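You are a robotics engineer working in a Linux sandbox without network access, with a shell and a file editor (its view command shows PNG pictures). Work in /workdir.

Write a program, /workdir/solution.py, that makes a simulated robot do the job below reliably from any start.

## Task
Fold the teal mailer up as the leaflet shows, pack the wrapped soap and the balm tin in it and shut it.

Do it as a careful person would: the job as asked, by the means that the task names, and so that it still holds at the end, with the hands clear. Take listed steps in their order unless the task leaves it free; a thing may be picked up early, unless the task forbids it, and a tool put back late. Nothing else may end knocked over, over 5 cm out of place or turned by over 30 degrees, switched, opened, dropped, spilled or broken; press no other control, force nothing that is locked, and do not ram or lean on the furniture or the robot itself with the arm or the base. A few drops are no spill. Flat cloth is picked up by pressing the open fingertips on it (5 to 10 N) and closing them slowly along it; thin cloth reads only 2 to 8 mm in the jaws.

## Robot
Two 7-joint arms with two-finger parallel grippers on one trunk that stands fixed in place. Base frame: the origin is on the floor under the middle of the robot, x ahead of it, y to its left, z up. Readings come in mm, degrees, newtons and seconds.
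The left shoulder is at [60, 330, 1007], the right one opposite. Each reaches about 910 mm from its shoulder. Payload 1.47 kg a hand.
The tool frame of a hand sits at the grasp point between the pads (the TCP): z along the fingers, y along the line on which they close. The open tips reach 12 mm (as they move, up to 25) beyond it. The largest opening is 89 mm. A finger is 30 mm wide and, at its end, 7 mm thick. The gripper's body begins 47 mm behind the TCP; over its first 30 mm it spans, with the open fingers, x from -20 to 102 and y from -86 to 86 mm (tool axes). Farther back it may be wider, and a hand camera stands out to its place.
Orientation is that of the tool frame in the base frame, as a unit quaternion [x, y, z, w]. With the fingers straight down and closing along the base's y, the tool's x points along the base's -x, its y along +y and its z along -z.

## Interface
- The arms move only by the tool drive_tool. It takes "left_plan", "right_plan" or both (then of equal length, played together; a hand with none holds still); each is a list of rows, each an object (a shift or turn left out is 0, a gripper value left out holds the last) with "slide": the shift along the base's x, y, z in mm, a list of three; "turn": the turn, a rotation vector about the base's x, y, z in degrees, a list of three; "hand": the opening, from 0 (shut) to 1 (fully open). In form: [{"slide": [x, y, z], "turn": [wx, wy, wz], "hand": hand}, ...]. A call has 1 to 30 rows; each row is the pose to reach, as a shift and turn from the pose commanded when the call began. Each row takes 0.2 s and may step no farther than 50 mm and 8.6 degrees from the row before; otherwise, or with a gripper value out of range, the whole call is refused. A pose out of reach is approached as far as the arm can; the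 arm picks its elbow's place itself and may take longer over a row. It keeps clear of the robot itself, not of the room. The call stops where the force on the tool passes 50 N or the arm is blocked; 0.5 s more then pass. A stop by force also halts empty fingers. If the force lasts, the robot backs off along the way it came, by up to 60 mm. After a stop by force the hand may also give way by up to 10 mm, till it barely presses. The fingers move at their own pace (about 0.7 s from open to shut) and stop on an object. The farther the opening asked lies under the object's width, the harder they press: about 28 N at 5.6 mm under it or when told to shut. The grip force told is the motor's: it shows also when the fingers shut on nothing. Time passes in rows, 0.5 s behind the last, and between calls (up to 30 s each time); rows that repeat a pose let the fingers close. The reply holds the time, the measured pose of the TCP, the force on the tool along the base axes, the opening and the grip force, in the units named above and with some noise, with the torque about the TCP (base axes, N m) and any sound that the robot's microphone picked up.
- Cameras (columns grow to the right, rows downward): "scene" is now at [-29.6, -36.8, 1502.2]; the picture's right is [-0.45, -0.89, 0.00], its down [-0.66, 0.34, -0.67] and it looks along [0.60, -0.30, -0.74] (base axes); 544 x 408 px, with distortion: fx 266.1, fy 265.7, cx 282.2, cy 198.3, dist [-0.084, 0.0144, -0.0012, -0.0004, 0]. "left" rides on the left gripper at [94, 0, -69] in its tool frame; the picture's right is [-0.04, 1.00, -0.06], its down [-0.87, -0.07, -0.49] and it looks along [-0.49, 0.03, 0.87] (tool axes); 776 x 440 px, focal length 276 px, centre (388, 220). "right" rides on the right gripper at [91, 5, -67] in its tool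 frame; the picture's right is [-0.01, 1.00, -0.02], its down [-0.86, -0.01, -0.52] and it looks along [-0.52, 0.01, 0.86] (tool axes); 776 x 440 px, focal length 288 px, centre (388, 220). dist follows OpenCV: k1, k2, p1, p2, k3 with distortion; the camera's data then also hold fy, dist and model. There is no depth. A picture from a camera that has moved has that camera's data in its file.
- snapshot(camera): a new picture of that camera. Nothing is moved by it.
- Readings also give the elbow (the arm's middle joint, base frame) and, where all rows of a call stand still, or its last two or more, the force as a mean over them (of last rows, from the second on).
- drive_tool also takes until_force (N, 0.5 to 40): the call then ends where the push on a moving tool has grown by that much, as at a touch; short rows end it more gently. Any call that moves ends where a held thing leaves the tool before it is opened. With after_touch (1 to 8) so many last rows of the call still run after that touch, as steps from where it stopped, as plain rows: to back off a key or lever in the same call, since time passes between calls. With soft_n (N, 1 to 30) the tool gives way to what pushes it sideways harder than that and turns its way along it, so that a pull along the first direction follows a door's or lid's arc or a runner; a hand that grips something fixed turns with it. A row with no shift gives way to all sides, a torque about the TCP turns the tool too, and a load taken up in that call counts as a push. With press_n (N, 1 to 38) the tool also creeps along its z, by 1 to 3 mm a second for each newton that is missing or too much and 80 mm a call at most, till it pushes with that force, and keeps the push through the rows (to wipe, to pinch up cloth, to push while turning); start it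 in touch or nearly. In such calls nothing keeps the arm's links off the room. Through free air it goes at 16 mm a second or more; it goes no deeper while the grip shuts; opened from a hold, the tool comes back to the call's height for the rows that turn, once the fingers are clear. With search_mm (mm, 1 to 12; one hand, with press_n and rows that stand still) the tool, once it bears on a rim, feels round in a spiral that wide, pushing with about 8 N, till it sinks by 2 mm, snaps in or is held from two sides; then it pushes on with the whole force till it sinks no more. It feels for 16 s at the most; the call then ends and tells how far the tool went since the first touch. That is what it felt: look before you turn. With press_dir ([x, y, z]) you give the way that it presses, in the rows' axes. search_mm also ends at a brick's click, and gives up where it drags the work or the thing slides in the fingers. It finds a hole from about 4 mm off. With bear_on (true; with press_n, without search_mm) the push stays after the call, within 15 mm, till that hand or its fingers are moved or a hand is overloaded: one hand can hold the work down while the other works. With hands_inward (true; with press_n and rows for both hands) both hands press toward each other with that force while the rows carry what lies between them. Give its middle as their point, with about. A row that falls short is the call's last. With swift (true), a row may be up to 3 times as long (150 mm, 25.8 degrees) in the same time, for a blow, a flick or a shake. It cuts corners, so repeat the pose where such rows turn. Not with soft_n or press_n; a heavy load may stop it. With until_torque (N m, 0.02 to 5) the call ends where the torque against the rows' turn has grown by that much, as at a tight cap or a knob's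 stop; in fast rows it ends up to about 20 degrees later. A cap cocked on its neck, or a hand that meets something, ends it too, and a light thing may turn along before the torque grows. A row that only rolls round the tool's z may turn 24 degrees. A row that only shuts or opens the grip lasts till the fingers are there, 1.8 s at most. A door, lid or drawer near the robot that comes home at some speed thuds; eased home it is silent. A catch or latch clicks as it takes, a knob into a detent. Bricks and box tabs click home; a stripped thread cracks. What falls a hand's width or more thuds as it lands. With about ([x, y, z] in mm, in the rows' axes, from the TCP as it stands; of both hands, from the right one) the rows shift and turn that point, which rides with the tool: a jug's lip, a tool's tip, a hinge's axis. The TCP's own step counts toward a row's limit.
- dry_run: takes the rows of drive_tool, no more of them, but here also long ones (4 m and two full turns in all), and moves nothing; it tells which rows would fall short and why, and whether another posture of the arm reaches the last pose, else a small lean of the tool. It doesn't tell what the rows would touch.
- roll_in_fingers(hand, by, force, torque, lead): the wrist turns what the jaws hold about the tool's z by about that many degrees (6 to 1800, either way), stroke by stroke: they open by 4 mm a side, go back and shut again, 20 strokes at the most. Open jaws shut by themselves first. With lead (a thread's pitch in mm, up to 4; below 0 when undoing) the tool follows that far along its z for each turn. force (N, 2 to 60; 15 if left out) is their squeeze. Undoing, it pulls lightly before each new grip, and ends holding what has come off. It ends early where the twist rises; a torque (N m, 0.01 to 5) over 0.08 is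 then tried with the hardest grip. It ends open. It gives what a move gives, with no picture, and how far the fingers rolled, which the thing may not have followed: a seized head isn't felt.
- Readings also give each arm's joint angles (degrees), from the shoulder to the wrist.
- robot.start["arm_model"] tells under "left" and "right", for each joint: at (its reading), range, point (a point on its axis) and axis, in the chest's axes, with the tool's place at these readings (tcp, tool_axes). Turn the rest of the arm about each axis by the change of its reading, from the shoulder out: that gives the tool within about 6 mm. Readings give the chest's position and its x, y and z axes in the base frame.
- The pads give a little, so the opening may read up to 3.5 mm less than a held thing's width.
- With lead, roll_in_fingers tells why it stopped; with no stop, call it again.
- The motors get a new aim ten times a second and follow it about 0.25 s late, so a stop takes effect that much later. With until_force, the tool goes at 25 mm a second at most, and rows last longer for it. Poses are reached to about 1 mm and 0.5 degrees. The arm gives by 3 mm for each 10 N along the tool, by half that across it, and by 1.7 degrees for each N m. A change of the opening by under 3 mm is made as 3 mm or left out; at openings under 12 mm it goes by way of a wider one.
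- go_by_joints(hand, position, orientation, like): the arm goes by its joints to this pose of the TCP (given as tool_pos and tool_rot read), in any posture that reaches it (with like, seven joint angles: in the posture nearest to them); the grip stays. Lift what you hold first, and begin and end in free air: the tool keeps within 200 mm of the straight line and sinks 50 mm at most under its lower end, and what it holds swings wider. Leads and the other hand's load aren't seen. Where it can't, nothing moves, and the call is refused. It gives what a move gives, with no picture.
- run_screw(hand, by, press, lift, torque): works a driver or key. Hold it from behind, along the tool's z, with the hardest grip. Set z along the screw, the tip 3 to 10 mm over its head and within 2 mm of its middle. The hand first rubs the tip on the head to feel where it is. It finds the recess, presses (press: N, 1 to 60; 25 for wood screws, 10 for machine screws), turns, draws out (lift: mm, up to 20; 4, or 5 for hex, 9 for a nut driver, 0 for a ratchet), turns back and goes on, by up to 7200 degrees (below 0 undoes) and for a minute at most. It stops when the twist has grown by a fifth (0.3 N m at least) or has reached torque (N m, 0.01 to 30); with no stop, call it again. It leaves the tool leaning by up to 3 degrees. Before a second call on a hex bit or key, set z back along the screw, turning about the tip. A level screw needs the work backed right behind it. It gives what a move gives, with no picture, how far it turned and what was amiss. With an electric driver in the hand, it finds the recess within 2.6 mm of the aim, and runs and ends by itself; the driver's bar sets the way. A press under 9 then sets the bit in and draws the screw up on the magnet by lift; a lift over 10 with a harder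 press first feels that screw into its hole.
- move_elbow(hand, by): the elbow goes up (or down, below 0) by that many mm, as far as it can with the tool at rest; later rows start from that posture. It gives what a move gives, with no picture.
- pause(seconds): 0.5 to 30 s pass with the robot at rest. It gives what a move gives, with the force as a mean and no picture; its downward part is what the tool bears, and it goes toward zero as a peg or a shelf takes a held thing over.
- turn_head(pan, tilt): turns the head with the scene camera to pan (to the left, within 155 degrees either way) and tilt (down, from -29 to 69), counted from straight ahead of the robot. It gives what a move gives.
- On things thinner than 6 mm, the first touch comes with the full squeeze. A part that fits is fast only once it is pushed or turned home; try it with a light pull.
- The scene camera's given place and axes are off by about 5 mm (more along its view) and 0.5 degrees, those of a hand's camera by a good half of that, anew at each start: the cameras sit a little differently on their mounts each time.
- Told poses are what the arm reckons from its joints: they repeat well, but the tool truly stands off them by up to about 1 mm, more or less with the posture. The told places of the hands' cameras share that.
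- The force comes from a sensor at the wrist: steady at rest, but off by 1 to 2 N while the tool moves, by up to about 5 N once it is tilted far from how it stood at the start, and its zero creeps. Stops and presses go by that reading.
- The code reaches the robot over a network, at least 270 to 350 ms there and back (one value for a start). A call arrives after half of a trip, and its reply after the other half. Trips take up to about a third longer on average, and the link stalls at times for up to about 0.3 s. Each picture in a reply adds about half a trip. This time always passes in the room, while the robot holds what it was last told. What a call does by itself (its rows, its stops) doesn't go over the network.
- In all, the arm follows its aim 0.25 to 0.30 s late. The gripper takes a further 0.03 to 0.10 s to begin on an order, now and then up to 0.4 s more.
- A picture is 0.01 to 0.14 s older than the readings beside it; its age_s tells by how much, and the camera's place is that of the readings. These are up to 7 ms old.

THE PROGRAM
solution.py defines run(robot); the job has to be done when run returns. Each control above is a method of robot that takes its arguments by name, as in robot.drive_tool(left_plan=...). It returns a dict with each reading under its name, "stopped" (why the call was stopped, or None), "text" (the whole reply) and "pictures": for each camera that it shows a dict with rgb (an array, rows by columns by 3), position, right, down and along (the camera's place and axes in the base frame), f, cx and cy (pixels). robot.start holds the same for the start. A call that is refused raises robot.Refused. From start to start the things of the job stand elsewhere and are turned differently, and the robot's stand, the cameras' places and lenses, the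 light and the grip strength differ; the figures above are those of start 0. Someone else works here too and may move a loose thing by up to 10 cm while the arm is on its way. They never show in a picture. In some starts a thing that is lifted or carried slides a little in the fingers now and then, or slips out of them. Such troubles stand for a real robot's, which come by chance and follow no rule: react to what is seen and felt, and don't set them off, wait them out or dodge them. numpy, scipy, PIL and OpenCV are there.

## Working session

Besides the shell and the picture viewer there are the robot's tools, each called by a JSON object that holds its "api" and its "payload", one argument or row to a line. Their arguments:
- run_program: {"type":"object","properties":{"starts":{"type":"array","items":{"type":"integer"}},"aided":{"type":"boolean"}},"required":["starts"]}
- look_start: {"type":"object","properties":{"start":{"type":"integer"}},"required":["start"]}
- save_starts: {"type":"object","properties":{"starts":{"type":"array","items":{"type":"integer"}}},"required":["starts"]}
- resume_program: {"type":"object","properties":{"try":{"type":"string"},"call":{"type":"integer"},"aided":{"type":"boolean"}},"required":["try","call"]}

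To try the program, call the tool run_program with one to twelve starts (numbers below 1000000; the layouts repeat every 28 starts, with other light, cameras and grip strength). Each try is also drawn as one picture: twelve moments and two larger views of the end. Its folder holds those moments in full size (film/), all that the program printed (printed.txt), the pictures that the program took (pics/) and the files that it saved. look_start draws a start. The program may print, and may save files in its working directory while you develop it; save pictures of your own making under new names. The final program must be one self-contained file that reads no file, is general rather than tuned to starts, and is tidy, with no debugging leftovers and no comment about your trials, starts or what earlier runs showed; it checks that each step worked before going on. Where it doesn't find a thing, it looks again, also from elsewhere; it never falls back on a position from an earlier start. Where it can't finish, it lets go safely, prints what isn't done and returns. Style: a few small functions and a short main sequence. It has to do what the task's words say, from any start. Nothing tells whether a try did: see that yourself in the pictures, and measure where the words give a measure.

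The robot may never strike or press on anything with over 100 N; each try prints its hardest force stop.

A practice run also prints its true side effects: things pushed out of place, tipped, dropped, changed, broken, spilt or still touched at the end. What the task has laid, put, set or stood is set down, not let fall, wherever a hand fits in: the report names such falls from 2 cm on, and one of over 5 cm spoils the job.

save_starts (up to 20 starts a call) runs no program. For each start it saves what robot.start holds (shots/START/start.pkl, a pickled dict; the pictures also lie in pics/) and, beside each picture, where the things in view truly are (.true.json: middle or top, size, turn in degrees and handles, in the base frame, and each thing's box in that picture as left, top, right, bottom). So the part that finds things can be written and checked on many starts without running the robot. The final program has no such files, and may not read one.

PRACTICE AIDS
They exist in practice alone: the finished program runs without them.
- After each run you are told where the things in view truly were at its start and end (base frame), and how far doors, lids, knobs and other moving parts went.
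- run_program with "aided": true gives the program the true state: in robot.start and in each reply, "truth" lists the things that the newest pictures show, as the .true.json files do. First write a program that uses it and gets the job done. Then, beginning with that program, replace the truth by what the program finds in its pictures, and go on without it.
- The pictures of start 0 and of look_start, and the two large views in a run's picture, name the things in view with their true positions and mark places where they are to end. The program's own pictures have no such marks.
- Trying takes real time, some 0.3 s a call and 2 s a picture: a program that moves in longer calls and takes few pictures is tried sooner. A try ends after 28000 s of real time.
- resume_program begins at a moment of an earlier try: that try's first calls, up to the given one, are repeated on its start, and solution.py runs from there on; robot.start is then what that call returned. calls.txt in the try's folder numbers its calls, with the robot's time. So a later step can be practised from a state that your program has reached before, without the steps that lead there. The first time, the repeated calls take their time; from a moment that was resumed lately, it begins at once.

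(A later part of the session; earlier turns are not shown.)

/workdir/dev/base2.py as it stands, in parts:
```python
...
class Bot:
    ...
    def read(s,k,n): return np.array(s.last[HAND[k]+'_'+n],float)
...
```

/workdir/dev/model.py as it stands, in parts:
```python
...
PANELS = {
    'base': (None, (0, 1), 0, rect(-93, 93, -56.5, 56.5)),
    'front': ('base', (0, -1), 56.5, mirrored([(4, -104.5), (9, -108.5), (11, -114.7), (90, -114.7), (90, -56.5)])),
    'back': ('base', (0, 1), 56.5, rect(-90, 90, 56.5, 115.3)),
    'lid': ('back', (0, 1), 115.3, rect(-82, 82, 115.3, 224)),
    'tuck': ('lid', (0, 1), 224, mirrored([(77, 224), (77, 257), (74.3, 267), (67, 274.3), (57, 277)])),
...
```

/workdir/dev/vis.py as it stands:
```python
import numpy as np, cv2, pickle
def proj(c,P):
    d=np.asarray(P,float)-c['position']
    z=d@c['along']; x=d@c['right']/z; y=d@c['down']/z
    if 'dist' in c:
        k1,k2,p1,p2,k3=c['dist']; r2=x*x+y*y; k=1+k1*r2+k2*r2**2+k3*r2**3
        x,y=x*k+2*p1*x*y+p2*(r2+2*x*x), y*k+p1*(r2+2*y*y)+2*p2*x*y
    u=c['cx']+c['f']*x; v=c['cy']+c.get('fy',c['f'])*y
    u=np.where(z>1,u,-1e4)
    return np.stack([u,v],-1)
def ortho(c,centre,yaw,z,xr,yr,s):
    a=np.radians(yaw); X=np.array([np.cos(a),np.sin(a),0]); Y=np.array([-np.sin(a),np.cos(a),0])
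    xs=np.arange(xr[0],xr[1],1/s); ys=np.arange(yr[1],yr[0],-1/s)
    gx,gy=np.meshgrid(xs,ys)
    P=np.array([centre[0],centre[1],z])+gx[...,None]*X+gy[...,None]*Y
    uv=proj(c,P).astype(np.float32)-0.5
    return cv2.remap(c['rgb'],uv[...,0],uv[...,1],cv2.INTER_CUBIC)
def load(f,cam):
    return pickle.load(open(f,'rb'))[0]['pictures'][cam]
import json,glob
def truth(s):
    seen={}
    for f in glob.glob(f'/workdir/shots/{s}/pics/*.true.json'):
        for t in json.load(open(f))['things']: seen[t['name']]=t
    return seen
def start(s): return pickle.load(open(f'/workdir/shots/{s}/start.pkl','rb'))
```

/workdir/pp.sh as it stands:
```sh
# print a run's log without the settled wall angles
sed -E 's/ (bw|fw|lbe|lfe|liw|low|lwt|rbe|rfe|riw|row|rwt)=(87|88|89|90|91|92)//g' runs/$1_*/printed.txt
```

```bash
cd /workdir && for n in 041 046 061 062 064 ; do echo "== $n"; sed -n '/^def run/,$p' runs/${n}_start16/solution.py; sh pp.sh $n | sed -E 's/ (riw|rlw|tf)=-?1( |$)/ /g; s/ t0$//' | cut -c1-125 | tail -52; done
```

```text
== 041
def run(robot):
    b=Bot(robot); b.look()
    spin(b,-1,270); b.release(1); b.go(1,b.W(1,(120,0,140),270)); b.look()
    hold_ears(b,-1); b.snap('left'); b.snap('right'); b.look()
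    roll(b,1); b.snap('right'); b.look()
374.3 look bw=76 fw=79 lbe=78 lfe=82 rbe=80 rfe=81 row=49 rwt=11 M[472,-173,734] -99
388.0 released r[37.3,-8.7,3.9] F[0.6,0.5,1.1] o0 bw=76 fw=79 lbe=78 lfe=82 l=5 rbe=80 rfe=81 rlw=1 row=49 rwt=11 M[467,-173,
391.5 look bw=76 lbe=78 lfe=82 l=5 rbe=80 rfe=81 rlw=1 row=49 rwt=11 M[467,-173,734] -99
396.0 at ears l[98.3,0.5,17.3] F[-0.1,0.1,0.5] o22 bw=76 fw=79 lbe=78 lfe=82 rbe=80 rlw=1 rwt=11 M[467,-173,734] -99
397.6 pinch l[95.9,0.5,18.7] F[-2.1,0.0,3.9] o4 bw=75 fw=78 lbe=86 lfe=86 rbe=79 rlw=1 rwt=11 M[467,-170,734] -100
402.3 down l[89.3,2.8,6.9] F[3.9,-1.7,12.9] o4 l=4 rlw=1 rwt=11 M[468,-172,734] -99
406.2 hold l[89.5,2.9,5.8] F[2.3,-2.2,25.1] o3 l=2 rlw=1 rwt=11 M[468,-172,734] -99
406.2 look l=2 rlw=1 rwt=11 M[468,-172,734] -99
   ! the right forearm leant on something, up to 27 N | stopped in row 3 (right hand): the arm was blocked (forearm on someth
410.6 EXIT r[151.5,2.4,135.4] F[1.1,0.2,-1.1] o45 q[64,-20,-61,140,-23,53,-152] l=2 rlw=1 rwt=11 M[468,-174,734] -99
== 046
def run(robot):
    b=Bot(robot); b.look(); b.v[-1][6]=0; k=1; b.v[1][6]=0
    Q=lambda x,z,o=45:b.W(k,(x,0,z),270,(0,0),o)
    b.snap('right')
    for o in (12.5,16,20,30):
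        b.go(k,*[Q(89.5,9,o)]*3,tag='open')
    b.go(k,Q(89.5,90,30),tag='up')
    b.go(-1,*[b.W(-1,(92,0,8),270,(0,0),22)]*4,b.W(-1,(92,0,110),270,(0,0),22)); b.snap('left'); b.snap('right'); b.look()
456.2 look l=3 riw=108 rwt=72 M[480,-167,735] -112
458.6 open r[90.0,-0.9,7.8] F[0.6,0.4,-0.4] o12 l=3 riw=102 rwt=78 M[480,-167,735] -112
460.0 open r[90.0,-0.9,7.7] F[0.5,0.3,-0.3] o16 l=3 riw=102 rwt=78 M[479,-167,735] -112
461.5 open r[90.0,-0.9,7.7] F[0.5,0.4,-0.4] o20 l=3 riw=102 rwt=78 M[479,-166,735] -112
463.1 open r[90.0,-0.8,7.0] F[0.4,0.6,-0.5] o30 l=3 riw=101 rwt=78 M[479,-166,735] -112
464.5 up r[90.1,-1.0,88.3] F[0.6,0.3,-0.3] o30 l=3 riw=101 rwt=78 M[479,-166,735] -112
467.0 look lbe=78 lfe=82 l=3 riw=101 rwt=78 M[479,-166,734] -112
== 061
def run(robot):
    b=Bot(robot); b.look(); b.v[1][6]=0
    let_wall(b,1); b.look(); b.snap('right'); b.verbose=True; b.say('',[1,-1])
    b.go(1,b.W(1,(170,-20,150),270)); b.go(-1,b.W(-1,(100,-15,90),270,(0,-4)),b.W(-1,(230,-20,130),270))
    b.T.setdefault('wrapped soap',dict(centre=[441,-495,742],size=[81,52,19],yaw=11))
    pack(b,'wrapped soap',11,-1); b.look()
    pack(b,'balm tin',90,1); b.look(); b.snap('right')
    b.verbose=False
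    for k in (1,-1):
        hold_wall(b,k); b.look(); wing(b,-k); let_wall(b,k); b.look()
    tuck_bend(b,1); b.look()
611.9 out r[170.3,-20.0,150.1] F[0.6,0.1,-0.2] o57 q[4,-28,-3,156,-7,44,-153] M[481,-188,734] -113
611.9 look M[481,-188,734] -113
joints 1 [-10.0, 5.0, 0.0, 122.0, -11.0, 52.0, -94.0] 0.0 [-9.0, 5.0, -2.0, 122.0, -11.0, 52.0, -94.0] None
620.1 grip r[221.6,144.9,5.5] F[0.8,0.4,-1.1] o56 q[-9,22,-3,127,-16,30,-88] M[481,-188,734] -113
joints 1 [3.0, -29.0, -3.0, 157.0, -7.0, 44.0, -151.0] 0.0 [3.0, -29.0, -2.0, 157.0, -7.0, 44.0, -151.0] None
627.2 over r[28.3,-0.0,70.4] F[0.3,0.7,-1.1] o56 q[8,9,16,132,-27,47,-114] l=2 M[481,-188,734] -113
629.4 in r[40.9,4.4,20.4] F[0.4,0.2,-0.8] o56 q[7,15,14,134,-33,40,-109] l=2 M[481,-188,734] -113
632.1 down r[40.9,4.6,12.9] F[1.5,-0.1,1.8] o56 q[8,16,13,134,-34,39,-108] l=2 M[481,-188,734] -113
633.5 open r[39.3,4.7,12.7] F[0.0,0.2,3.3] o62 q[8,16,13,134,-34,38,-108] l=2 M[481,-188,734] -113
638.0 out r[170.9,-19.2,150.1] F[0.8,0.6,-0.6] o61 q[3,-28,-2,157,-7,43,-152] M[481,-188,734] -113
638.0 look M[481,-188,734] -113
644.5 gripped r[90.7,-31.9,41.5] F[0.3,0.0,-0.6] o9 l=2 M[482,-188,734] -113
644.5 look l=2 M[482,-188,734] -113
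648.0 behind l[120.0,92.1,103.3] F[-0.4,0.5,0.2] o0 q[32,45,5,73,12,52,-155] l=2 M[482,-188,734] -113
650.2 wing l[124.6,59.7,102.1] F[-0.3,1.5,0.7] o0 llw=8 M[481,-187,734] -112
652.1 wing l[124.8,38.7,102.5] F[0.2,3.7,-0.3] o0 llw=23 M[479,-185,734] -111
653.9 wing l[111.7,22.9,102.7] F[1.2,2.5,0.3] o0 llw=59 M[480,-187,735] -112
655.3 wing l[101.6,16.8,103.5] F[4.9,1.9,2.0] o0 llw=73 M[481,-189,737] -113 t1
657.2 wing l[86.0,14.2,107.0] F[12.4,0.9,5.8] o0 llw=86 M[483,-192,742] -115 t5
658.4 wing l[66.9,12.8,102.3] F[1.2,0.3,0.6] o0 llw=126 l=3 riw=94 rwt=86 M[482,-189,734] -113
659.6 wing l[61.2,15.1,102.7] F[1.1,-0.0,0.9] o0 llw=135 l=3 riw=94 rwt=86 M[482,-189,734] -113
666.4 held l[61.6,15.0,102.6] F[0.9,-0.2,0.8] o0 llw=134 l=3 riw=94 rwt=86 M[482,-189,734] -113
668.8 rel l[130.6,-16.0,129.4] F[-0.4,0.7,0.2] o0 llw=78 riw=94 rwt=86 M[482,-188,734] -113
672.1 look llw=78 riw=94 rwt=86 M[482,-188,734] -113
678.4 gripped l[89.5,-33.7,41.0] F[-0.3,-0.3,0.5] o9 llw=78 lwt=93 riw=94 rwt=86 M[482,-189,734] -113
678.4 look llw=78 lwt=93 riw=94 rwt=86 M[482,-189,734] -113
681.9 behind r[120.6,93.3,103.2] F[0.3,0.3,0.1] o0 q[14,0,-18,140,24,29,-162] llw=78 lwt=93 l=3 rwt=86 M[482,-189,734] -113
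684.2 wing r[124.0,59.9,103.0] F[1.0,1.6,-0.6] o0 llw=78 lwt=93 riw=94 rlw=9 rwt=86 M[481,-189,734] -113
686.0 wing r[124.0,38.8,103.2] F[0.6,3.1,-0.9] o0 llw=78 lwt=93 riw=94 rlw=24 rwt=86 M[478,-189,735] -115
687.9 wing r[110.5,21.8,103.0] F[2.1,2.5,-0.8] o0 llw=78 lwt=93 riw=94 rlw=62 rwt=86 M[480,-188,735] -114
689.4 wing r[98.5,15.1,103.3] F[4.9,1.8,0.8] o0 llw=78 lwt=93 riw=94 rlw=77 rwt=86 M[484,-186,736] -113 t1
691.2 wing r[75.5,9.2,102.9] F[2.4,0.4,-0.4] o0 llw=78 lwt=93 l=7 riw=94 rlw=114 rwt=86 M[483,-188,735] -113
692.4 wing r[66.5,11.9,103.2] F[2.2,-0.1,-0.6] o0 llw=78 lwt=93 l=5 riw=94 rlw=128 rwt=86 M[483,-188,734] -113
693.7 wing r[61.5,15.0,103.0] F[2.0,0.2,-0.4] o0 llw=78 lwt=93 l=4 riw=94 rlw=134 rwt=86 M[483,-188,734] -113
700.5 held r[61.3,15.2,103.3] F[1.6,-0.3,-0.1] o0 llw=78 lwt=93 l=3 riw=94 rlw=133 rwt=86 M[483,-189,734] -113
703.0 rel r[130.7,-15.6,129.8] F[0.9,-0.1,-0.1] o0 llw=78 lwt=93 riw=94 rlw=78 rwt=86 M[483,-189,734] -113
706.4 look llw=78 riw=94 rlw=78 rwt=86 M[483,-189,734] -113
713.5 on edge r[14.7,49.2,222.3] F[0.7,-0.4,0.6] o0 llw=78 l=3 rlw=78 M[483,-189,734] -113
715.1 a10 r[15.0,28.6,220.1] F[1.1,0.0,4.1] o0 llw=78 l=10 rlw=78 M[483,-189,734] -113
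716.8 a18 r[15.3,7.3,214.9] F[1.8,-0.3,5.2] o0 llw=78 l=16 rlw=78 rwt=86 tf=4 M[483,-189,734] -113
718.4 a26 r[15.2,-13.2,207.1] F[1.9,-0.8,5.6] o0 llw=78 l=22 rlw=78 rwt=86 tf=5 M[483,-189,734] -113
720.0 t20 r[15.1,-27.7,197.7] F[2.9,-1.6,7.5] o0 llw=78 l=25 rlw=79 rwt=86 tf=17 M[483,-189,734] -113
721.7 t40 r[14.7,-38.4,182.2] F[0.9,-2.2,5.6] o0 llw=78 l=25 rlw=80 rwt=86 tf=38 M[484,-189,734] -113
723.3 t60 r[14.3,-42.6,163.3] F[-0.3,-1.2,3.4] o0 llw=78 l=25 rlw=80 rwt=86 tf=60 M[485,-189,734] -113
724.9 t80 r[14.2,-38.7,154.9] F[-0.5,-2.2,4.3] o0 llw=78 l=24 rlw=78 rwt=86 tf=74 M[486,-189,734] -113
726.4 t95 r[14.0,-32.5,148.5] F[-0.4,-1.9,3.5] o0 llw=78 l=22 rlw=78 rwt=86 tf=90 M[486,-189,734] -113
728.0 t110 r[14.1,-25.8,142.2] F[-0.1,-2.2,3.6] o0 llw=78 l=20 riw=94 rlw=78 rwt=86 tf=105 M[486,-189,734] -113
729.4 t120 r[14.8,-17.8,139.5] F[0.7,-1.6,3.4] o0 llw=78 l=19 riw=94 rlw=78 rwt=86 tf=113 M[489,-191,734] -112
730.8 t130 r[14.9,-10.6,137.5] F[0.7,-1.4,3.2] o0 llw=78 l=17 riw=94 rlw=78 rwt=86 tf=122 M[489,-192,734] -112
736.6 held r[14.9,-10.4,137.5] F[1.0,-1.2,3.7] o0 llw=78 l=17 riw=94 rlw=78 rwt=86 tf=122 M[489,-192,734] -112
739.6 rel r[150.9,-20.9,190.3] F[0.7,0.1,-0.3] o0 llw=78 l=12 rlw=78 rwt=86 tf=72 M[489,-192,734] -112
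739.6 look llw=78 l=12 rlw=78 rwt=86 tf=72 M[489,-192,734] -112
== 062
def run(robot):
    b=Bot(robot); b.look()
    for k in HAND: spin(b,k,0,150)
    drag(b); b.look(); hold_top(b,-1); b.look()
    tuck_in(b,1); b.go(-1,*[b.v[-1]]*5,press_n=1,press_dir=[0,0,-1]); b.up(-1,80); b.go(-1,b.W(-1,(220,0,120),0)); b.look()
    shut(b,1); b.pause(20); b.look(); b.snap('left'); b.snap('right')
741.2 look liw=86 llw=56 lwt=93 l=11 rlw=79 tf=75 M[484,-189,734] -113
joints 1 [-1.0, -16.0, 2.0, 144.0, 1.0, 52.0, 113.0] 0.0 [-5.0, -16.0, 5.0, 144.0, 2.0, 52.0, 112.0] None
joints -1 [40.0, 31.0, -2.0, 84.0, 1.0, 65.0, 105.0] 0.0 [40.0, 31.0, -2.0, 84.0, 2.0, 65.0, 104.0] None
760.8 beside r[106.9,32.7,142.8] F[1.0,0.1,-0.1] o0 l[107.2,33.2,142.6] F[-0.3,0.1,0.8] o0 liw=86 llw=57 lwt=93 l=11 rlw=79 t
762.6 in r[99.2,32.6,143.0] F[5.3,-0.1,1.5] o0 l[98.3,32.9,142.2] F[3.0,0.0,0.9] o0 liw=86 llw=83 lwt=93 l=10 rlw=98 tf=75 M[
764.3 squeeze r[96.4,32.9,143.1] F[9.9,-0.3,1.5] o0 l[98.1,33.5,142.2] F[7.4,0.0,1.7] o0 liw=86 llw=99 lwt=93 l=10 rlw=101 tf
766.1 a35 r[95.5,6.5,131.1] F[12.8,0.3,3.8] o0 l[98.4,8.1,131.2] F[9.5,-0.9,3.3] o0 liw=86 llw=99 lwt=93 l=26 rlw=102 tf=75 M
768.0 a55 r[94.7,-15.4,109.4] F[9.8,-1.2,2.6] o0 l[98.4,-12.8,110.4] F[9.6,-0.2,3.1] o0 liw=86 llw=97 lwt=93 l=42 rlw=102 tf=
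769.8 a74 r[94.3,-27.7,83.2] F[10.3,0.7,1.0] o0 l[98.5,-24.6,83.9] F[8.9,1.1,1.3] o0 liw=86 llw=96 lwt=93 rlw=102 tf=74 M[493
775.6 held r[94.4,-27.9,83.0] F[10.0,0.7,0.6] o0 l[98.5,-24.8,83.7] F[9.8,-0.2,1.9] o0 liw=86 llw=96 lwt=93 tf=74 M[493,-191,
778.7 rel r[117.8,-26.9,84.1] F[0.4,-0.0,0.0] o0 l[118.1,-26.5,83.7] F[-0.4,0.4,0.4] o0 liw=86 llw=86 lwt=93 tf=74 M[491,-193
778.7 look liw=86 llw=86 lwt=93 rlw=86 M[491,-193,734] -112
783.7 touch l[93.4,22.6,60.4] F[-0.1,0.3,1.1] o0 liw=86 llw=86 lwt=93 rlw=86 M[491,-200,734] -114
785.7 hold l[90.8,26.0,59.9] F[2.8,-9.7,25.1] o0 liw=86 llw=88 lwt=93 l=35 rlw=86 M[492,-202,734] -114
785.7 look liw=86 llw=88 lwt=93 l=35 rlw=86 M[492,-202,734] -114
790.4 a40 r[-13.1,-53.5,131.9] F[0.9,0.2,0.1] o0 liw=86 llw=88 lwt=93 l=38 rlw=87 tf=76 M[492,-202,734] -114
792.9 a52 r[-13.8,-65.3,108.7] F[1.2,-0.5,0.7] o0 liw=86 llw=89 lwt=93 l=44 rlw=88 tf=84 M[492,-202,734] -114
794.5 a64 r[-13.6,-72.9,82.7] F[0.7,-0.0,-0.1] o0 liw=86 llw=88 lwt=93 l=36 rlw=86 tf=75 M[492,-202,734] -115
795.7 63 82 r[-13.4,-68.2,80.1] F[0.9,0.1,-0.3] o0 liw=86 llw=88 lwt=93 l=36 rlw=86 tf=75 M[492,-202,734] -115
797.1 60 95 r[-13.7,-60.1,82.1] F[0.1,-0.8,0.0] o0 liw=86 llw=88 lwt=93 l=33 rlw=86 tf=80 M[492,-202,734] -115
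799.0 57 114 r[-13.4,-47.7,84.1] F[1.1,-1.0,0.3] o0 liw=86 llw=87 lwt=93 l=28 rlw=82 tf=91 M[492,-202,734] -115
800.6 62 112 r[-13.7,-51.2,75.5] F[1.1,-1.0,0.2] o0 liw=86 llw=87 lwt=93 l=29 rlw=82 tf=93 M[493,-202,734] -115
802.2 68 106 r[-13.6,-55.6,65.9] F[1.0,-0.2,1.3] o0 liw=86 llw=87 lwt=93 l=31 rlw=82 tf=98 M[493,-202,734] -115
804.0 off r[16.3,-74.9,125.2] F[0.5,0.0,0.1] o0 liw=86 llw=87 lwt=93 l=31 rlw=82 tf=75 M[493,-202,734] -115
808.8 look llw=82 lwt=93 l=30 rlw=82 tf=75 M[491,-203,734] -114
813.3 lid 65 r[-4.1,-23.7,102.8] F[1.1,-0.4,0.3] o0 liw=86 llw=57 lwt=93 l=26 rlw=79 tf=83 M[521,-212,734] -115
814.9 lid 75 r[-4.0,-28.6,88.7] F[1.2,-0.1,2.1] o0 liw=86 llw=56 lwt=93 l=27 rlw=79 tf=94 M[521,-212,734] -115
816.4 lid 82 r[-3.6,-32.2,76.6] F[1.3,-0.6,2.8] o0 liw=86 llw=56 lwt=93 l=27 rlw=79 tf=109 M[521,-212,734] -115
817.6 lid 87 r[-3.6,-33.0,68.3] F[0.6,-1.1,2.9] o0 liw=86 llw=56 lwt=93 l=27 rlw=79 tf=118 M[521,-212,734] -115
820.4 home r[-3.4,-33.0,49.9] F[1.1,-1.4,2.3] o0 liw=86 lwt=93 l=27 rlw=79 tf=128 M[523,-213,734] -115
825.7 up liw=86 llw=56 lwt=93 l=26 tf=76 M[536,-219,734] -115
846.9 look liw=86 llw=56 lwt=93 l=26 tf=76 M[536,-219,734] -115
== 064
def run(robot):
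    b=Bot(robot); b.look()
    b.go(-1,b.W(-1,(220,0,120),0))
    tuck_in(b,1); b.look()
    if b.ang('lid')<65: return
    shut(b,1); b.pause(20); b.look(); b.snap('left'); b.snap('right')
779.0 look liw=86 llw=86 lwt=93 l=36 rlw=86 tf=74 M[491,-193,734] -112
787.5 (34, -54, 125) r[-0.2,-10.4,124.7] F[0.6,0.1,0.1] o88 liw=86 llw=87 lwt=93 l=37 rlw=87 tf=80 M[491,-193,734] -112
789.7 (34, -54, 97) r[0.1,-10.7,97.1] F[0.7,-0.8,0.8] o88 liw=86 llw=88 lwt=93 l=46 rlw=88 tf=95 M[491,-193,734] -112
791.1 (26, -48, 88) r[-0.1,-11.9,88.0] F[0.9,-0.8,1.6] o74 liw=86 llw=88 lwt=93 l=48 rlw=88 tf=105 M[491,-193,734] -112
792.4 (20, -44, 84) r[-0.5,-10.4,86.9] F[0.7,0.6,3.6] o65 liw=86 llw=88 lwt=93 l=49 rlw=88 tf=115 M[490,-192,734] -112
793.6 (18, -44, 80) r[-0.7,-10.8,85.0] F[2.1,-0.8,7.4] o63 liw=86 llw=88 lwt=93 l=52 rlw=88 tf=117 M[490,-192,734] -112
794.9 (17, -45, 76) r[-0.5,-10.8,81.3] F[3.2,0.5,8.0] o64 liw=86 llw=88 lwt=93 l=57 rlw=88 tf=120 M[490,-192,734] -112
796.1 (16, -46, 72) r[-0.7,-11.0,78.8] F[3.7,1.4,9.4] o64 liw=86 llw=88 lwt=93 l=60 rlw=88 tf=121 M[490,-192,734] -112
797.9 (14, -48, 68) r[-0.6,-11.6,77.0] F[3.6,0.6,13.6] o65 liw=86 llw=88 lwt=93 l=61 rlw=88 tf=120 M[490,-192,734] -112
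799.1 (12, -50, 65) r[-0.8,-11.9,76.5] F[5.3,3.1,15.4] o66 liw=86 llw=88 lwt=93 l=62 rlw=88 tf=120 M[490,-192,734] -112
801.8 off r[-0.5,-30.4,149.8] F[1.0,0.2,-0.1] o0 liw=86 llw=88 lwt=93 l=73 rlw=88 tf=102 M[489,-192,734] -112
801.8 look liw=86 llw=88 lwt=93 l=73 rlw=88 tf=102 M[489,-192,734] -112
810.2 lid r[-0.4,-33.1,58.9] F[0.9,0.4,2.3] o0 liw=86 llw=89 lwt=93 l=91 rlw=89 tf=89 M[489,-192,734] -112
814.1 home r[-0.4,-32.8,57.6] F[5.2,-2.2,13.2] o0 liw=86 llw=89 lwt=93 l=92 rlw=89 tf=88 M[489,-192,734] -112
819.3 up liw=86 llw=89 lwt=93 l=92 rlw=89 tf=88 M[489,-192,734] -112
840.6 look liw=86 llw=89 lwt=93 l=92 rlw=89 tf=88 M[489,-192,734] -112
```

```bash
cd /workdir && ls runs/041_start16 runs/041_start16/pics | tr '\n' ' '; cat runs/041_start16/pics/*left*.json | head -c 900; python3 - <<'E'
import cv2,glob,numpy as np
fs=[]
for r in ('036','041','047','061','064'):
    fs+=sorted(glob.glob(f'runs/{r}_start16/pics/*left.png')+glob.glob(f'runs/{r}_start16/pics/*right.png'))[-2:]
fs=fs[:6]+fs[-2:]
print(fs)
im=[cv2.imread(f) for f in fs]
cv2.imwrite('/tmp/a.png',np.vstack([np.hstack(im[i:i+2]) for i in range(0,8,2)]))
E
```

```text
runs/041_start16: calls.txt film film.png pics printed.txt solution.py  runs/041_start16/pics: 206_scene.json 206_scene.png 207_scene.json 207_scene.png 214_scene.json 214_scene.png 222_left.json 222_left.png 223_right.json 223_right.png 224_scene.json 224_scene.png {"position": [393.0, -64.1, 829.4], "right": [0.1015, 0.9943, 0.0354], "down": [0.8761, -0.1062, 0.4702], "along": [0.4713, -0.0168, -0.8818], "f": 288.9, "cx": 388.0, "cy": 220.0, "age_s": 0.134}['runs/036_start16/pics/148_right.png', 'runs/036_start16/pics/169_right.png', 'runs/041_start16/pics/222_left.png', 'runs/041_start16/pics/223_right.png', 'runs/047_start16/pics/276_right.png',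 'runs/047_start16/pics/314_left.png', 'runs/064_start16/pics/463_left.png', 'runs/064_start16/pics/464_right.png']
```

View /tmp/a.png

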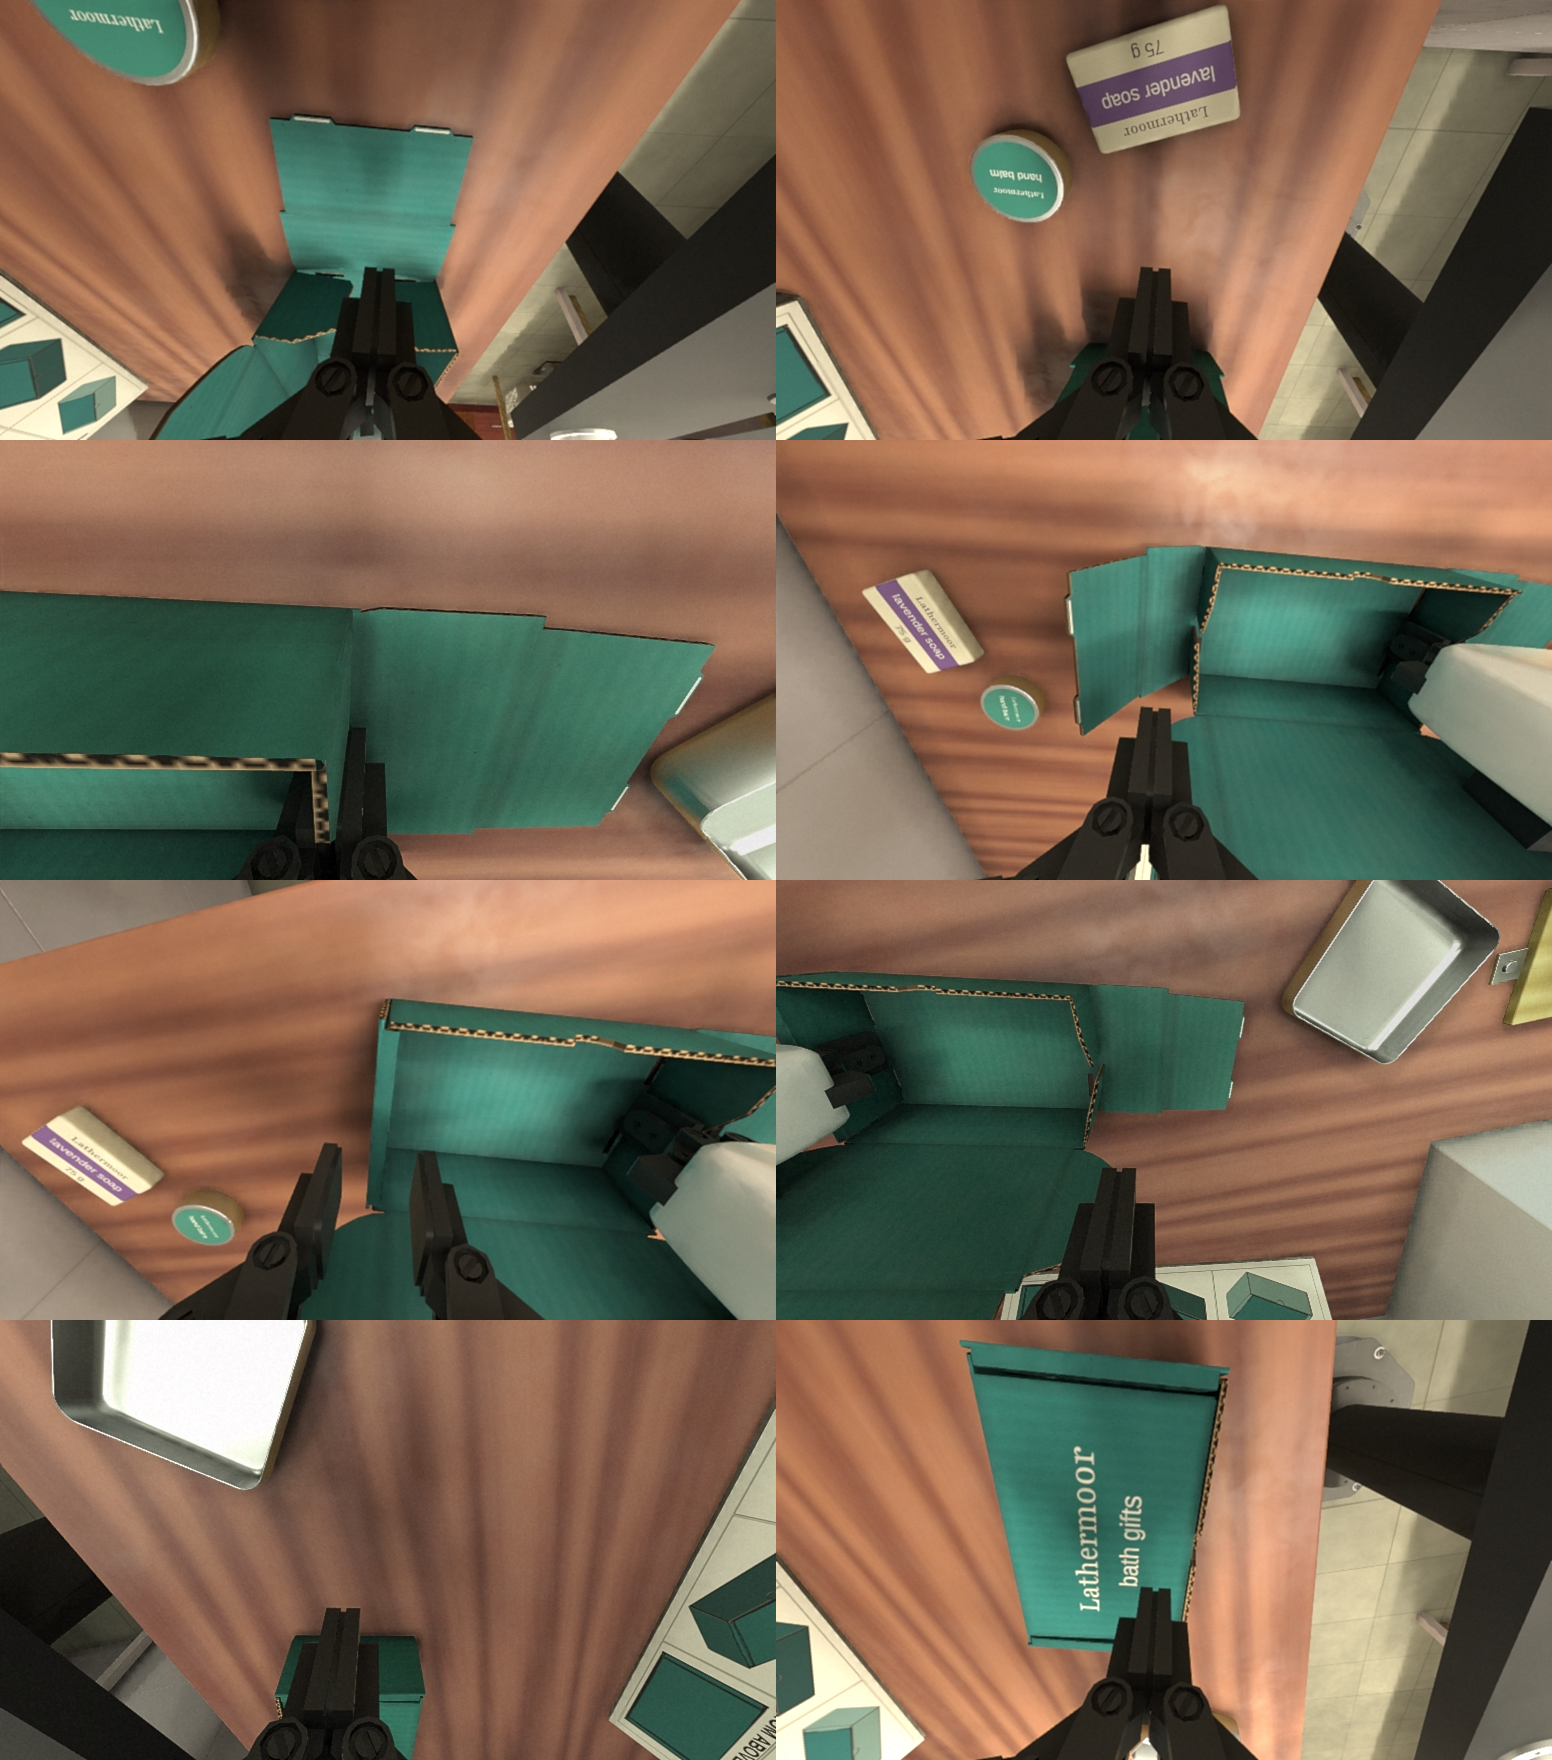

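```bash
cd /workdir && cat > /tmp/col.py <<'E'
import numpy as np,cv2
from scipy.spatial.transform import Rotation as Rot
exec(open('dev/vis.py').read()); exec(open('dev/model.py').read())
out=[]
for s in range(28):
    d=start(s); t=truth(s)['teal mailer']; R=Rot.from_euler('z',t['yaw'],degrees=True); o=np.r_[t['centre'][:2],t['foot_top_z'][0]]
    line=f'{s:2}'
    for n,c in d['pictures'].items():
        c={k:(np.array(v) if isinstance(v,list) else v) for k,v in c.items()}
        m=np.zeros(c['rgb'].shape[:2],np.uint8)
        for _,_,_,ol in PANELS.values():
            cv2.fillPoly(m,[np.round(proj(c,o+R.apply(np.c_[ol,np.full(len(ol),3)]))).astype(np.int32)],1)
        I=cv2.GaussianBlur(c['rgb'].astype(np.float32),(0,0),1)+4
        a=np.log(I[...,1]/I[...,0]); b=np.log(I[...,2]/I[...,0])
        i=(cv2.erode(m,np.ones((9,9)))>0)&(a>.15)&(I[...,1]>40); w=(cv2.dilate(m,np.ones((41,41)))>cv2.dilate(m,np.ones((13,13))))&(b<-.25)&(I[...,0]>45)
        f=lambda v,m:'/'.join(f'{x*100:.0f}' for x in np.percentile(v[m],[3,50,97])) if m.sum()>50 else '-'
        line+=f' | {n[0]} T {f(a,i)} W {f(a,w)} {f(b,w)}'
    print(line)
E
python3 /tmp/col.py
```

```text
 0 | s T 54/67/74 W -31/-27/-18 -65/-58/-33 | r T 42/60/66 W -32/-28/-25 -66/-56/-49 | l T 53/61/68 W -38/-33/-30 -76/-68/-49
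 1 | s T 34/57/64 W -35/-32/-24 -84/-74/-42 | r T 55/65/72 W -27/-23/-19 -89/-74/-60 | l T 58/66/72 W -17/-14/-11 -80/-70/-52
 2 | s T 51/62/70 W -23/-20/-14 -74/-65/-38 | r T 57/75/82 W -11/-8/-5 -63/-51/-42 | l T 52/60/67 W -24/-22/-19 -58/-53/-38
 3 | s T 41/61/66 W -30/-27/-16 -68/-61/-38 | r T 46/53/59 W -42/-36/-29 -65/-59/-40 | l T 50/59/65 W -39/-34/-24 -79/-72/-47
 4 | s T 50/65/74 W -51/-47/-27 -81/-72/-37 | r T 50/58/64 W -40/-34/-28 -69/-59/-49 | l T 62/70/77 W -35/-31/-20 -63/-57/-35
 5 | s T 48/65/72 W -34/-30/-8 -78/-70/-26 | r T 53/60/65 W -28/-22/-17 -62/-50/-39 | l T 64/72/79 W -33/-27/-16 -71/-61/-38
 6 | s T 59/72/78 W -16/-13/-9 -71/-63/-39 | r T 66/77/85 W -15/-11/-9 -71/-61/-43 | l T 62/70/78 W -18/-15/-10 -72/-63/-40
 7 | s T 66/79/88 W -35/-30/-20 -57/-50/-38 | r T 56/63/69 W -28/-23/-15 -50/-42/-29 | l T 51/59/65 W -33/-30/-22 -50/-46/-30
 8 | s T 51/64/72 W -18/-15/-6 -82/-71/-32 | r T 52/60/66 W -24/-20/-15 -60/-50/-32 | l T 57/67/75 W -19/-17/-14 -68/-60/-43
 9 | s T 44/61/67 W -38/-34/-16 -98/-88/-42 | r T 58/66/72 W -32/-27/-22 -77/-66/-49 | l T 51/59/66 W -40/-34/-14 -107/-93/-30
10 | s T 51/71/77 W -25/-22/-18 -42/-38/-32 | r T 47/55/61 W -38/-33/-28 -47/-41/-34 | l T 52/61/68 W -34/-31/-27 -46/-41/-36
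11 | s T 47/58/64 W -31/-28/-20 -79/-71/-52 | r T 51/59/65 W -28/-24/-17 -71/-64/-42 | l T 45/51/57 W -32/-28/-23 -68/-63/-51
12 | s T 53/68/74 W -31/-27/-19 -58/-52/-37 | r T 54/62/70 W -37/-30/-25 -58/-46/-33 | l T 50/60/67 W -31/-27/-19 -52/-45/-28
13 | s T 54/65/72 W -34/-31/-22 -64/-57/-31 | r T 47/53/60 W -25/-20/-16 -61/-49/-33 | l T 51/58/65 W -24/-21/-13 -65/-60/-31
14 | s T 55/64/69 W -15/-13/-4 -103/-87/-32 | r T 55/63/70 W -28/-23/-19 -115/-96/-41 | l T 56/64/71 W -21/-18/-9 -122/-106/-26
15 | s T 43/52/57 W -21/-18/-13 -74/-65/-31 | r T 52/60/66 W -23/-18/-14 -68/-55/-33 | l T 62/70/77 W -19/-16/-10 -74/-67/-39
16 | s T 52/65/71 W -48/-43/-21 -68/-62/-34 | r T 46/56/61 W -43/-36/-24 -74/-63/-47 | l T 51/58/64 W -40/-33/-20 -62/-56/-41
17 | s T 55/70/77 W -29/-25/-16 -50/-45/-31 | r T 66/75/83 W -33/-28/-20 -57/-49/-33 | l T 55/62/68 W -32/-29/-20 -44/-40/-27
18 | s T 61/73/81 W -26/-23/-13 -83/-74/-39 | r T 58/67/74 W -21/-17/-13 -68/-55/-39 | l T 48/55/62 W -23/-20/-18 -69/-61/-50
19 | s T 49/65/71 W -32/-28/-13 -67/-58/-28 | r T 58/67/73 W -28/-23/-11 -60/-49/-26 | l T 58/67/74 W -37/-33/-23 -62/-57/-35
20 | s T 56/67/74 W -14/-12/-8 -63/-56/-36 | r T 61/70/77 W -26/-21/-18 -64/-52/-40 | l T 67/76/84 W -19/-16/-11 -74/-67/-39
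21 | s T 47/58/63 W -27/-24/-15 -63/-56/-26 | r T 51/59/64 W -27/-23/-18 -61/-53/-33 | l T 53/62/69 W -32/-28/-21 -73/-65/-39
22 | s T 38/57/63 W -44/-39/-29 -56/-50/-35 | r T 62/71/77 W -39/-33/-29 -55/-47/-38 | l T 65/73/81 W -39/-32/-23 -74/-63/-43
23 | s T 55/67/73 W -30/-25/-11 -85/-72/-33 | r T 46/55/61 W -45/-39/-34 -90/-79/-64 | l T 60/69/76 W -38/-33/-23 -104/-89/-56
24 | s T 58/82/91 W -28/-24/-14 -86/-76/-47 | r T 48/71/78 W -19/-15/-12 -63/-53/-45 | l T 60/70/76 W -23/-21/-17 -74/-66/-44
25 | s T 43/59/65 W -47/-42/-14 -65/-59/-28 | r T 56/67/74 W -43/-36/-24 -63/-55/-37 | l T 60/68/75 W -38/-34/-24 -55/-50/-36
26 | s T 60/73/80 W -28/-24/-14 -74/-65/-44 | r T 57/65/71 W -29/-24/-17 -58/-48/-35 | l T 58/65/72 W -33/-29/-19 -67/-63/-39
27 | s T 50/61/66 W -23/-20/-13 -76/-65/-28 | r T 45/53/59 W -32/-28/-15 -89/-77/-33 | l T 56/65/72 W -32/-27/-21 -75/-65/-39
```

```bash
cd /workdir && for n in 039 ; do echo "== $n"; sed -n '/^def run/,$p' runs/${n}_*/solution.py; sh pp.sh $n | cut -c1-170 | tail -52; done; grep -l -i "drag\|turned" runs/0[0-3]*/printed.txt; python3 - <<'E'
import pickle
for s in (0,3,4,15,21,27):
    d=pickle.load(open(f'/workdir/shots/{s}/start.pkl','rb'))
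    print(s,[(d[h+'_tool_pos'],d[h+'_joint angles'],d[h+'_elbow']) for h in('left','right')])
print(d['arm_model']['right']); print(d.keys())
E
```

```text
== 039
def run(robot):
    b=Bot(robot); b.fr(); z=b.o[2]
    def rep(k,t): print(k,t,b.read(k,'joint angles').round().astype(int).tolist(),b.read(k,'elbow').round().astype(int).tolist(),b.last['clock'])
    b.joints(-1,A(420,150,z+250,-30,0,0,88))
    b.joints(1,A(490,-250,z+130,60,0,0,88)); rep(1,'j')
    for c in (100,120,130,140,150,160,170):
        b.go(1,A(490,-250,z+130,c,0,0,88)); rep(1,c)
        b.go(1,A(490,-250,z+50,c,0,0,88),A(490,-250,z+130,c,0,0,88),A(490,-250,z+50,c,0,0,88),step=10); rep(1,'   low')
    b.go(1,A(490,-250,z+130,60,0,0,88)); rep(1,'back')
    b.go(1,A(490,-400,z+200,0,0,0,88)); rep(1,'back')
    b.go(-1,A(490,-90,z+130,-120,0,0,88)); rep(-1,'j')
    for c in (-170,-190,-200,-210,-218):
        b.go(-1,A(490,-90,z+130,c,0,0,88)); rep(-1,c)
        b.go(-1,A(490,-90,z+50,c,0,0,88),A(490,-90,z+130,c,0,0,88),A(490,-90,z+50,c,0,0,88),step=10); rep(-1,'   low')
joints -1 [27.0, -14.0, -0.0, 125.0, -0.0, 69.0, -3.0] 0.0 [26.0, -14.0, 1.0, 125.0, 0.0, 69.0, -4.0] None
joints 1 [11.0, -0.0, -0.0, 131.0, 0.0, 49.0, -49.0] 0.0 [-5.0, -0.0, 16.0, 131.0, 0.0, 50.0, -50.0] None
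1 j [-5, 0, 16, 131, 0, 50, -50] [110, -320, 1300] 8.3
1 100 [-5, 0, 15, 131, 0, 49, -89] [109, -320, 1300] 10.3
1    low [-4, 9, 14, 135, -4, 36, -86] [158, -324, 1288] 16.0
1 120 [-6, 0, 16, 131, 0, 49, -110] [109, -320, 1300] 17.5
1    low [-5, 9, 15, 135, -4, 36, -106] [158, -324, 1288] 23.2
1 130 [-6, -1, 16, 132, 0, 49, -120] [108, -320, 1301] 24.7
1    low [-5, 9, 15, 135, -4, 36, -116] [158, -325, 1288] 30.5
1 140 [-6, 0, 16, 131, 0, 49, -129] [110, -320, 1300] 32.2
1    low [-5, 10, 15, 135, -4, 36, -126] [159, -325, 1288] 37.9
1 150 [-6, 0, 16, 131, 0, 49, -139] [110, -320, 1300] 39.4
1    low [-5, 10, 16, 135, -4, 36, -136] [159, -325, 1288] 45.1
1 160 [-6, -1, 17, 131, 0, 49, -149] [108, -320, 1301] 46.6
1    low [-6, 9, 16, 135, -4, 36, -146] [159, -325, 1288] 52.4
1 170 [-7, 0, 17, 131, 1, 49, -160] [109, -320, 1300] 54.0
1    low [-6, 10, 16, 135, -4, 36, -156] [159, -326, 1288] 59.6
1 back [-1, 0, 12, 131, 0, 49, -49] [110, -320, 1300] 63.4
1 back [-12, -6, 3, 125, 0, 61, -9] [82, -332, 1304] 65.9
-1 j [34, 30, 13, 90, -7, 61, -72] [211, 214, 1236] 69.1
-1 -170 [27, 31, 22, 90, -12, 61, -119] [222, 226, 1234] 71.7
-1    low [28, 37, 19, 94, -15, 51, -117] [241, 212, 1212] 77.3
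-1 -190 [24, 31, 25, 90, -14, 61, -137] [227, 231, 1233] 78.8
-1    low [26, 38, 22, 94, -17, 52, -136] [246, 217, 1210] 84.6
-1 -200 [23, 32, 27, 90, -15, 62, -147] [229, 232, 1232] 86.1
-1    low [24, 38, 26, 94, -19, 52, -144] [251, 222, 1208] 91.7
-1 -210 [22, 32, 28, 90, -16, 62, -156] [230, 234, 1231] 93.3
-1    low [23, 38, 27, 94, -20, 52, -153] [253, 224, 1207] 99.0
-1 -218 [20, 33, 31, 90, -18, 63, -163] [236, 237, 1229] 100.6
-1    low [22, 39, 28, 94, -21, 53, -161] [255, 225, 1206] 106.3
runs/013_start14/printed.txt
runs/016_start14/printed.txt
runs/017_start14/printed.txt
0 [([462.0, -25.7, 1055.9], [34.0, 11.7, 8.7, 88.0, -1.8, 80.5, -137.3], [147.1, 262.0, 1282.9]), ([273.6, -373.4, 978.6], [-53.7, -64.2, 29.0, 154.8, 26.0, 86.8, 138.3], [-64.0, -117.9, 1176.1])]
3 [([432.9, 164.0, 1003.9], [50.4, -14.4, -24.0, 124.5, -6.2, 68.8, -150.6], [60.0, 364.1, 1303.0]), ([434.6, -158.4, 1041.6], [66.0, -16.6, -36.3, 118.1, -10.0, 75.5, -146.7], [71.0, -382.0, 1300.0])]
4 [([461.2, 36.2, 994.2], [24.2, 4.4, 12.4, 107.4, -1.0, 68.4, -143.1], [122.0, 289.9, 1295.1]), ([340.3, -314.0, 984.7], [-61.2, -62.2, 45.0, 144.5, 38.7, 89.1, 143.1], [-24.0, -100.0, 1177.1])]
15 [([460.8, -47.8, 976.5], [35.7, 15.2, 8.6, 96.4, -2.5, 68.4, -134.9], [159.1, 249.1, 1276.1]), ([315.5, -420.4, 1049.3], [-57.8, -47.5, 25.5, 137.6, 18.5, 87.1, 139.1], [-19.1, -161.9, 1240.2])]
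21 [([414.7, 205.4, 1075.9], [82.2, -33.4, -46.7, 117.9, -23.7, 86.6, -138.1], [80.1, 465.1, 1271.1]), ([381.0, -89.6, 1059.3], [46.0, -15.4, -8.0, 117.6, -2.1, 77.6, -141.3], [46.1, -355.0, 1303.0])]
27 [([421.7, 281.2, 1021.7], [-53.4, -36.3, 47.9, 128.2, 26.6, 79.3, 163.0], [5.0, 190.0, 1264.0]), ([383.2, -79.5, 1054.5], [44.5, -13.7, -5.9, 116.9, -1.5, 76.8, -141.0], [50.0, -347.1, 1304.1])]
{'at': [44.47, -13.74, -5.9, 116.87, -1.49, 76.82, -140.96], 'range': [[-175.0, 175.0], [-116.0, 118.0], [-175.0, 175.0], [-3.0, 181.0], [-175.0, 175.0], [-95.0, 178.0], [-175.0, 175.0]], 'point': [[60.0, -330.0, 0.0], [60.0, -330.0, 0.0], [10.3, -378.8, 284.6], [50.3, -347.1, 297.0], [324.2, -127.3, 294.3], [324.2, -127.3, 294.3], [383.2, -79.5, 197.3]], 'axis': [[0.0, 0.0, 1.0], [-0.7005, 0.7136, 0.0], [-0.1695, -0.1664, 0.9714], [-0.6256, 0.7798, 0.0244], [0.756, 0.6136, -0.2282], [-0.6304, 0.7763, -0.0009], [0.0004, -0.0008, -1.0]], 'slides': [False, False, False, False, False, False, False], 'tcp': [383.3, -79.6, 47.5], 'tool_axes': [[-1.0, -0.0006, -0.0004], [-0.0006, 1.0, -0.0008], [0.0004, -0.0008, -1.0]]}
dict_keys(['stopped', 'text', 'clock', 'left_tool_pos', 'left_tool_rot', 'left_ft_force', 'left_torque', 'left_opening', 'left_grip_force', 'left_joint angles', 'left_elbow', 'right_tool_pos', 'right_tool_rot', 'right_ft_force', 'right_torque', 'right_opening', 'right_grip_force', 'right_joint angles', 'right_elbow', 'chest position', 'chest axes', 'head pan, tilt', 'pictures', 'arm_model'])
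```

```bash
cd /workdir && python3 - <<'E'
import cv2,numpy as np
r=[]
for s in (3,21,27):
    a=cv2.resize(cv2.imread(f'shots/{s}/pics/000_scene.png'),(587,440)); b=cv2.imread(f'shots/{s}/pics/000_right.png')
    r.append(np.hstack([a,b]))
cv2.imwrite('/tmp/a.png',np.vstack(r))
E
```

```text
(no output)
```

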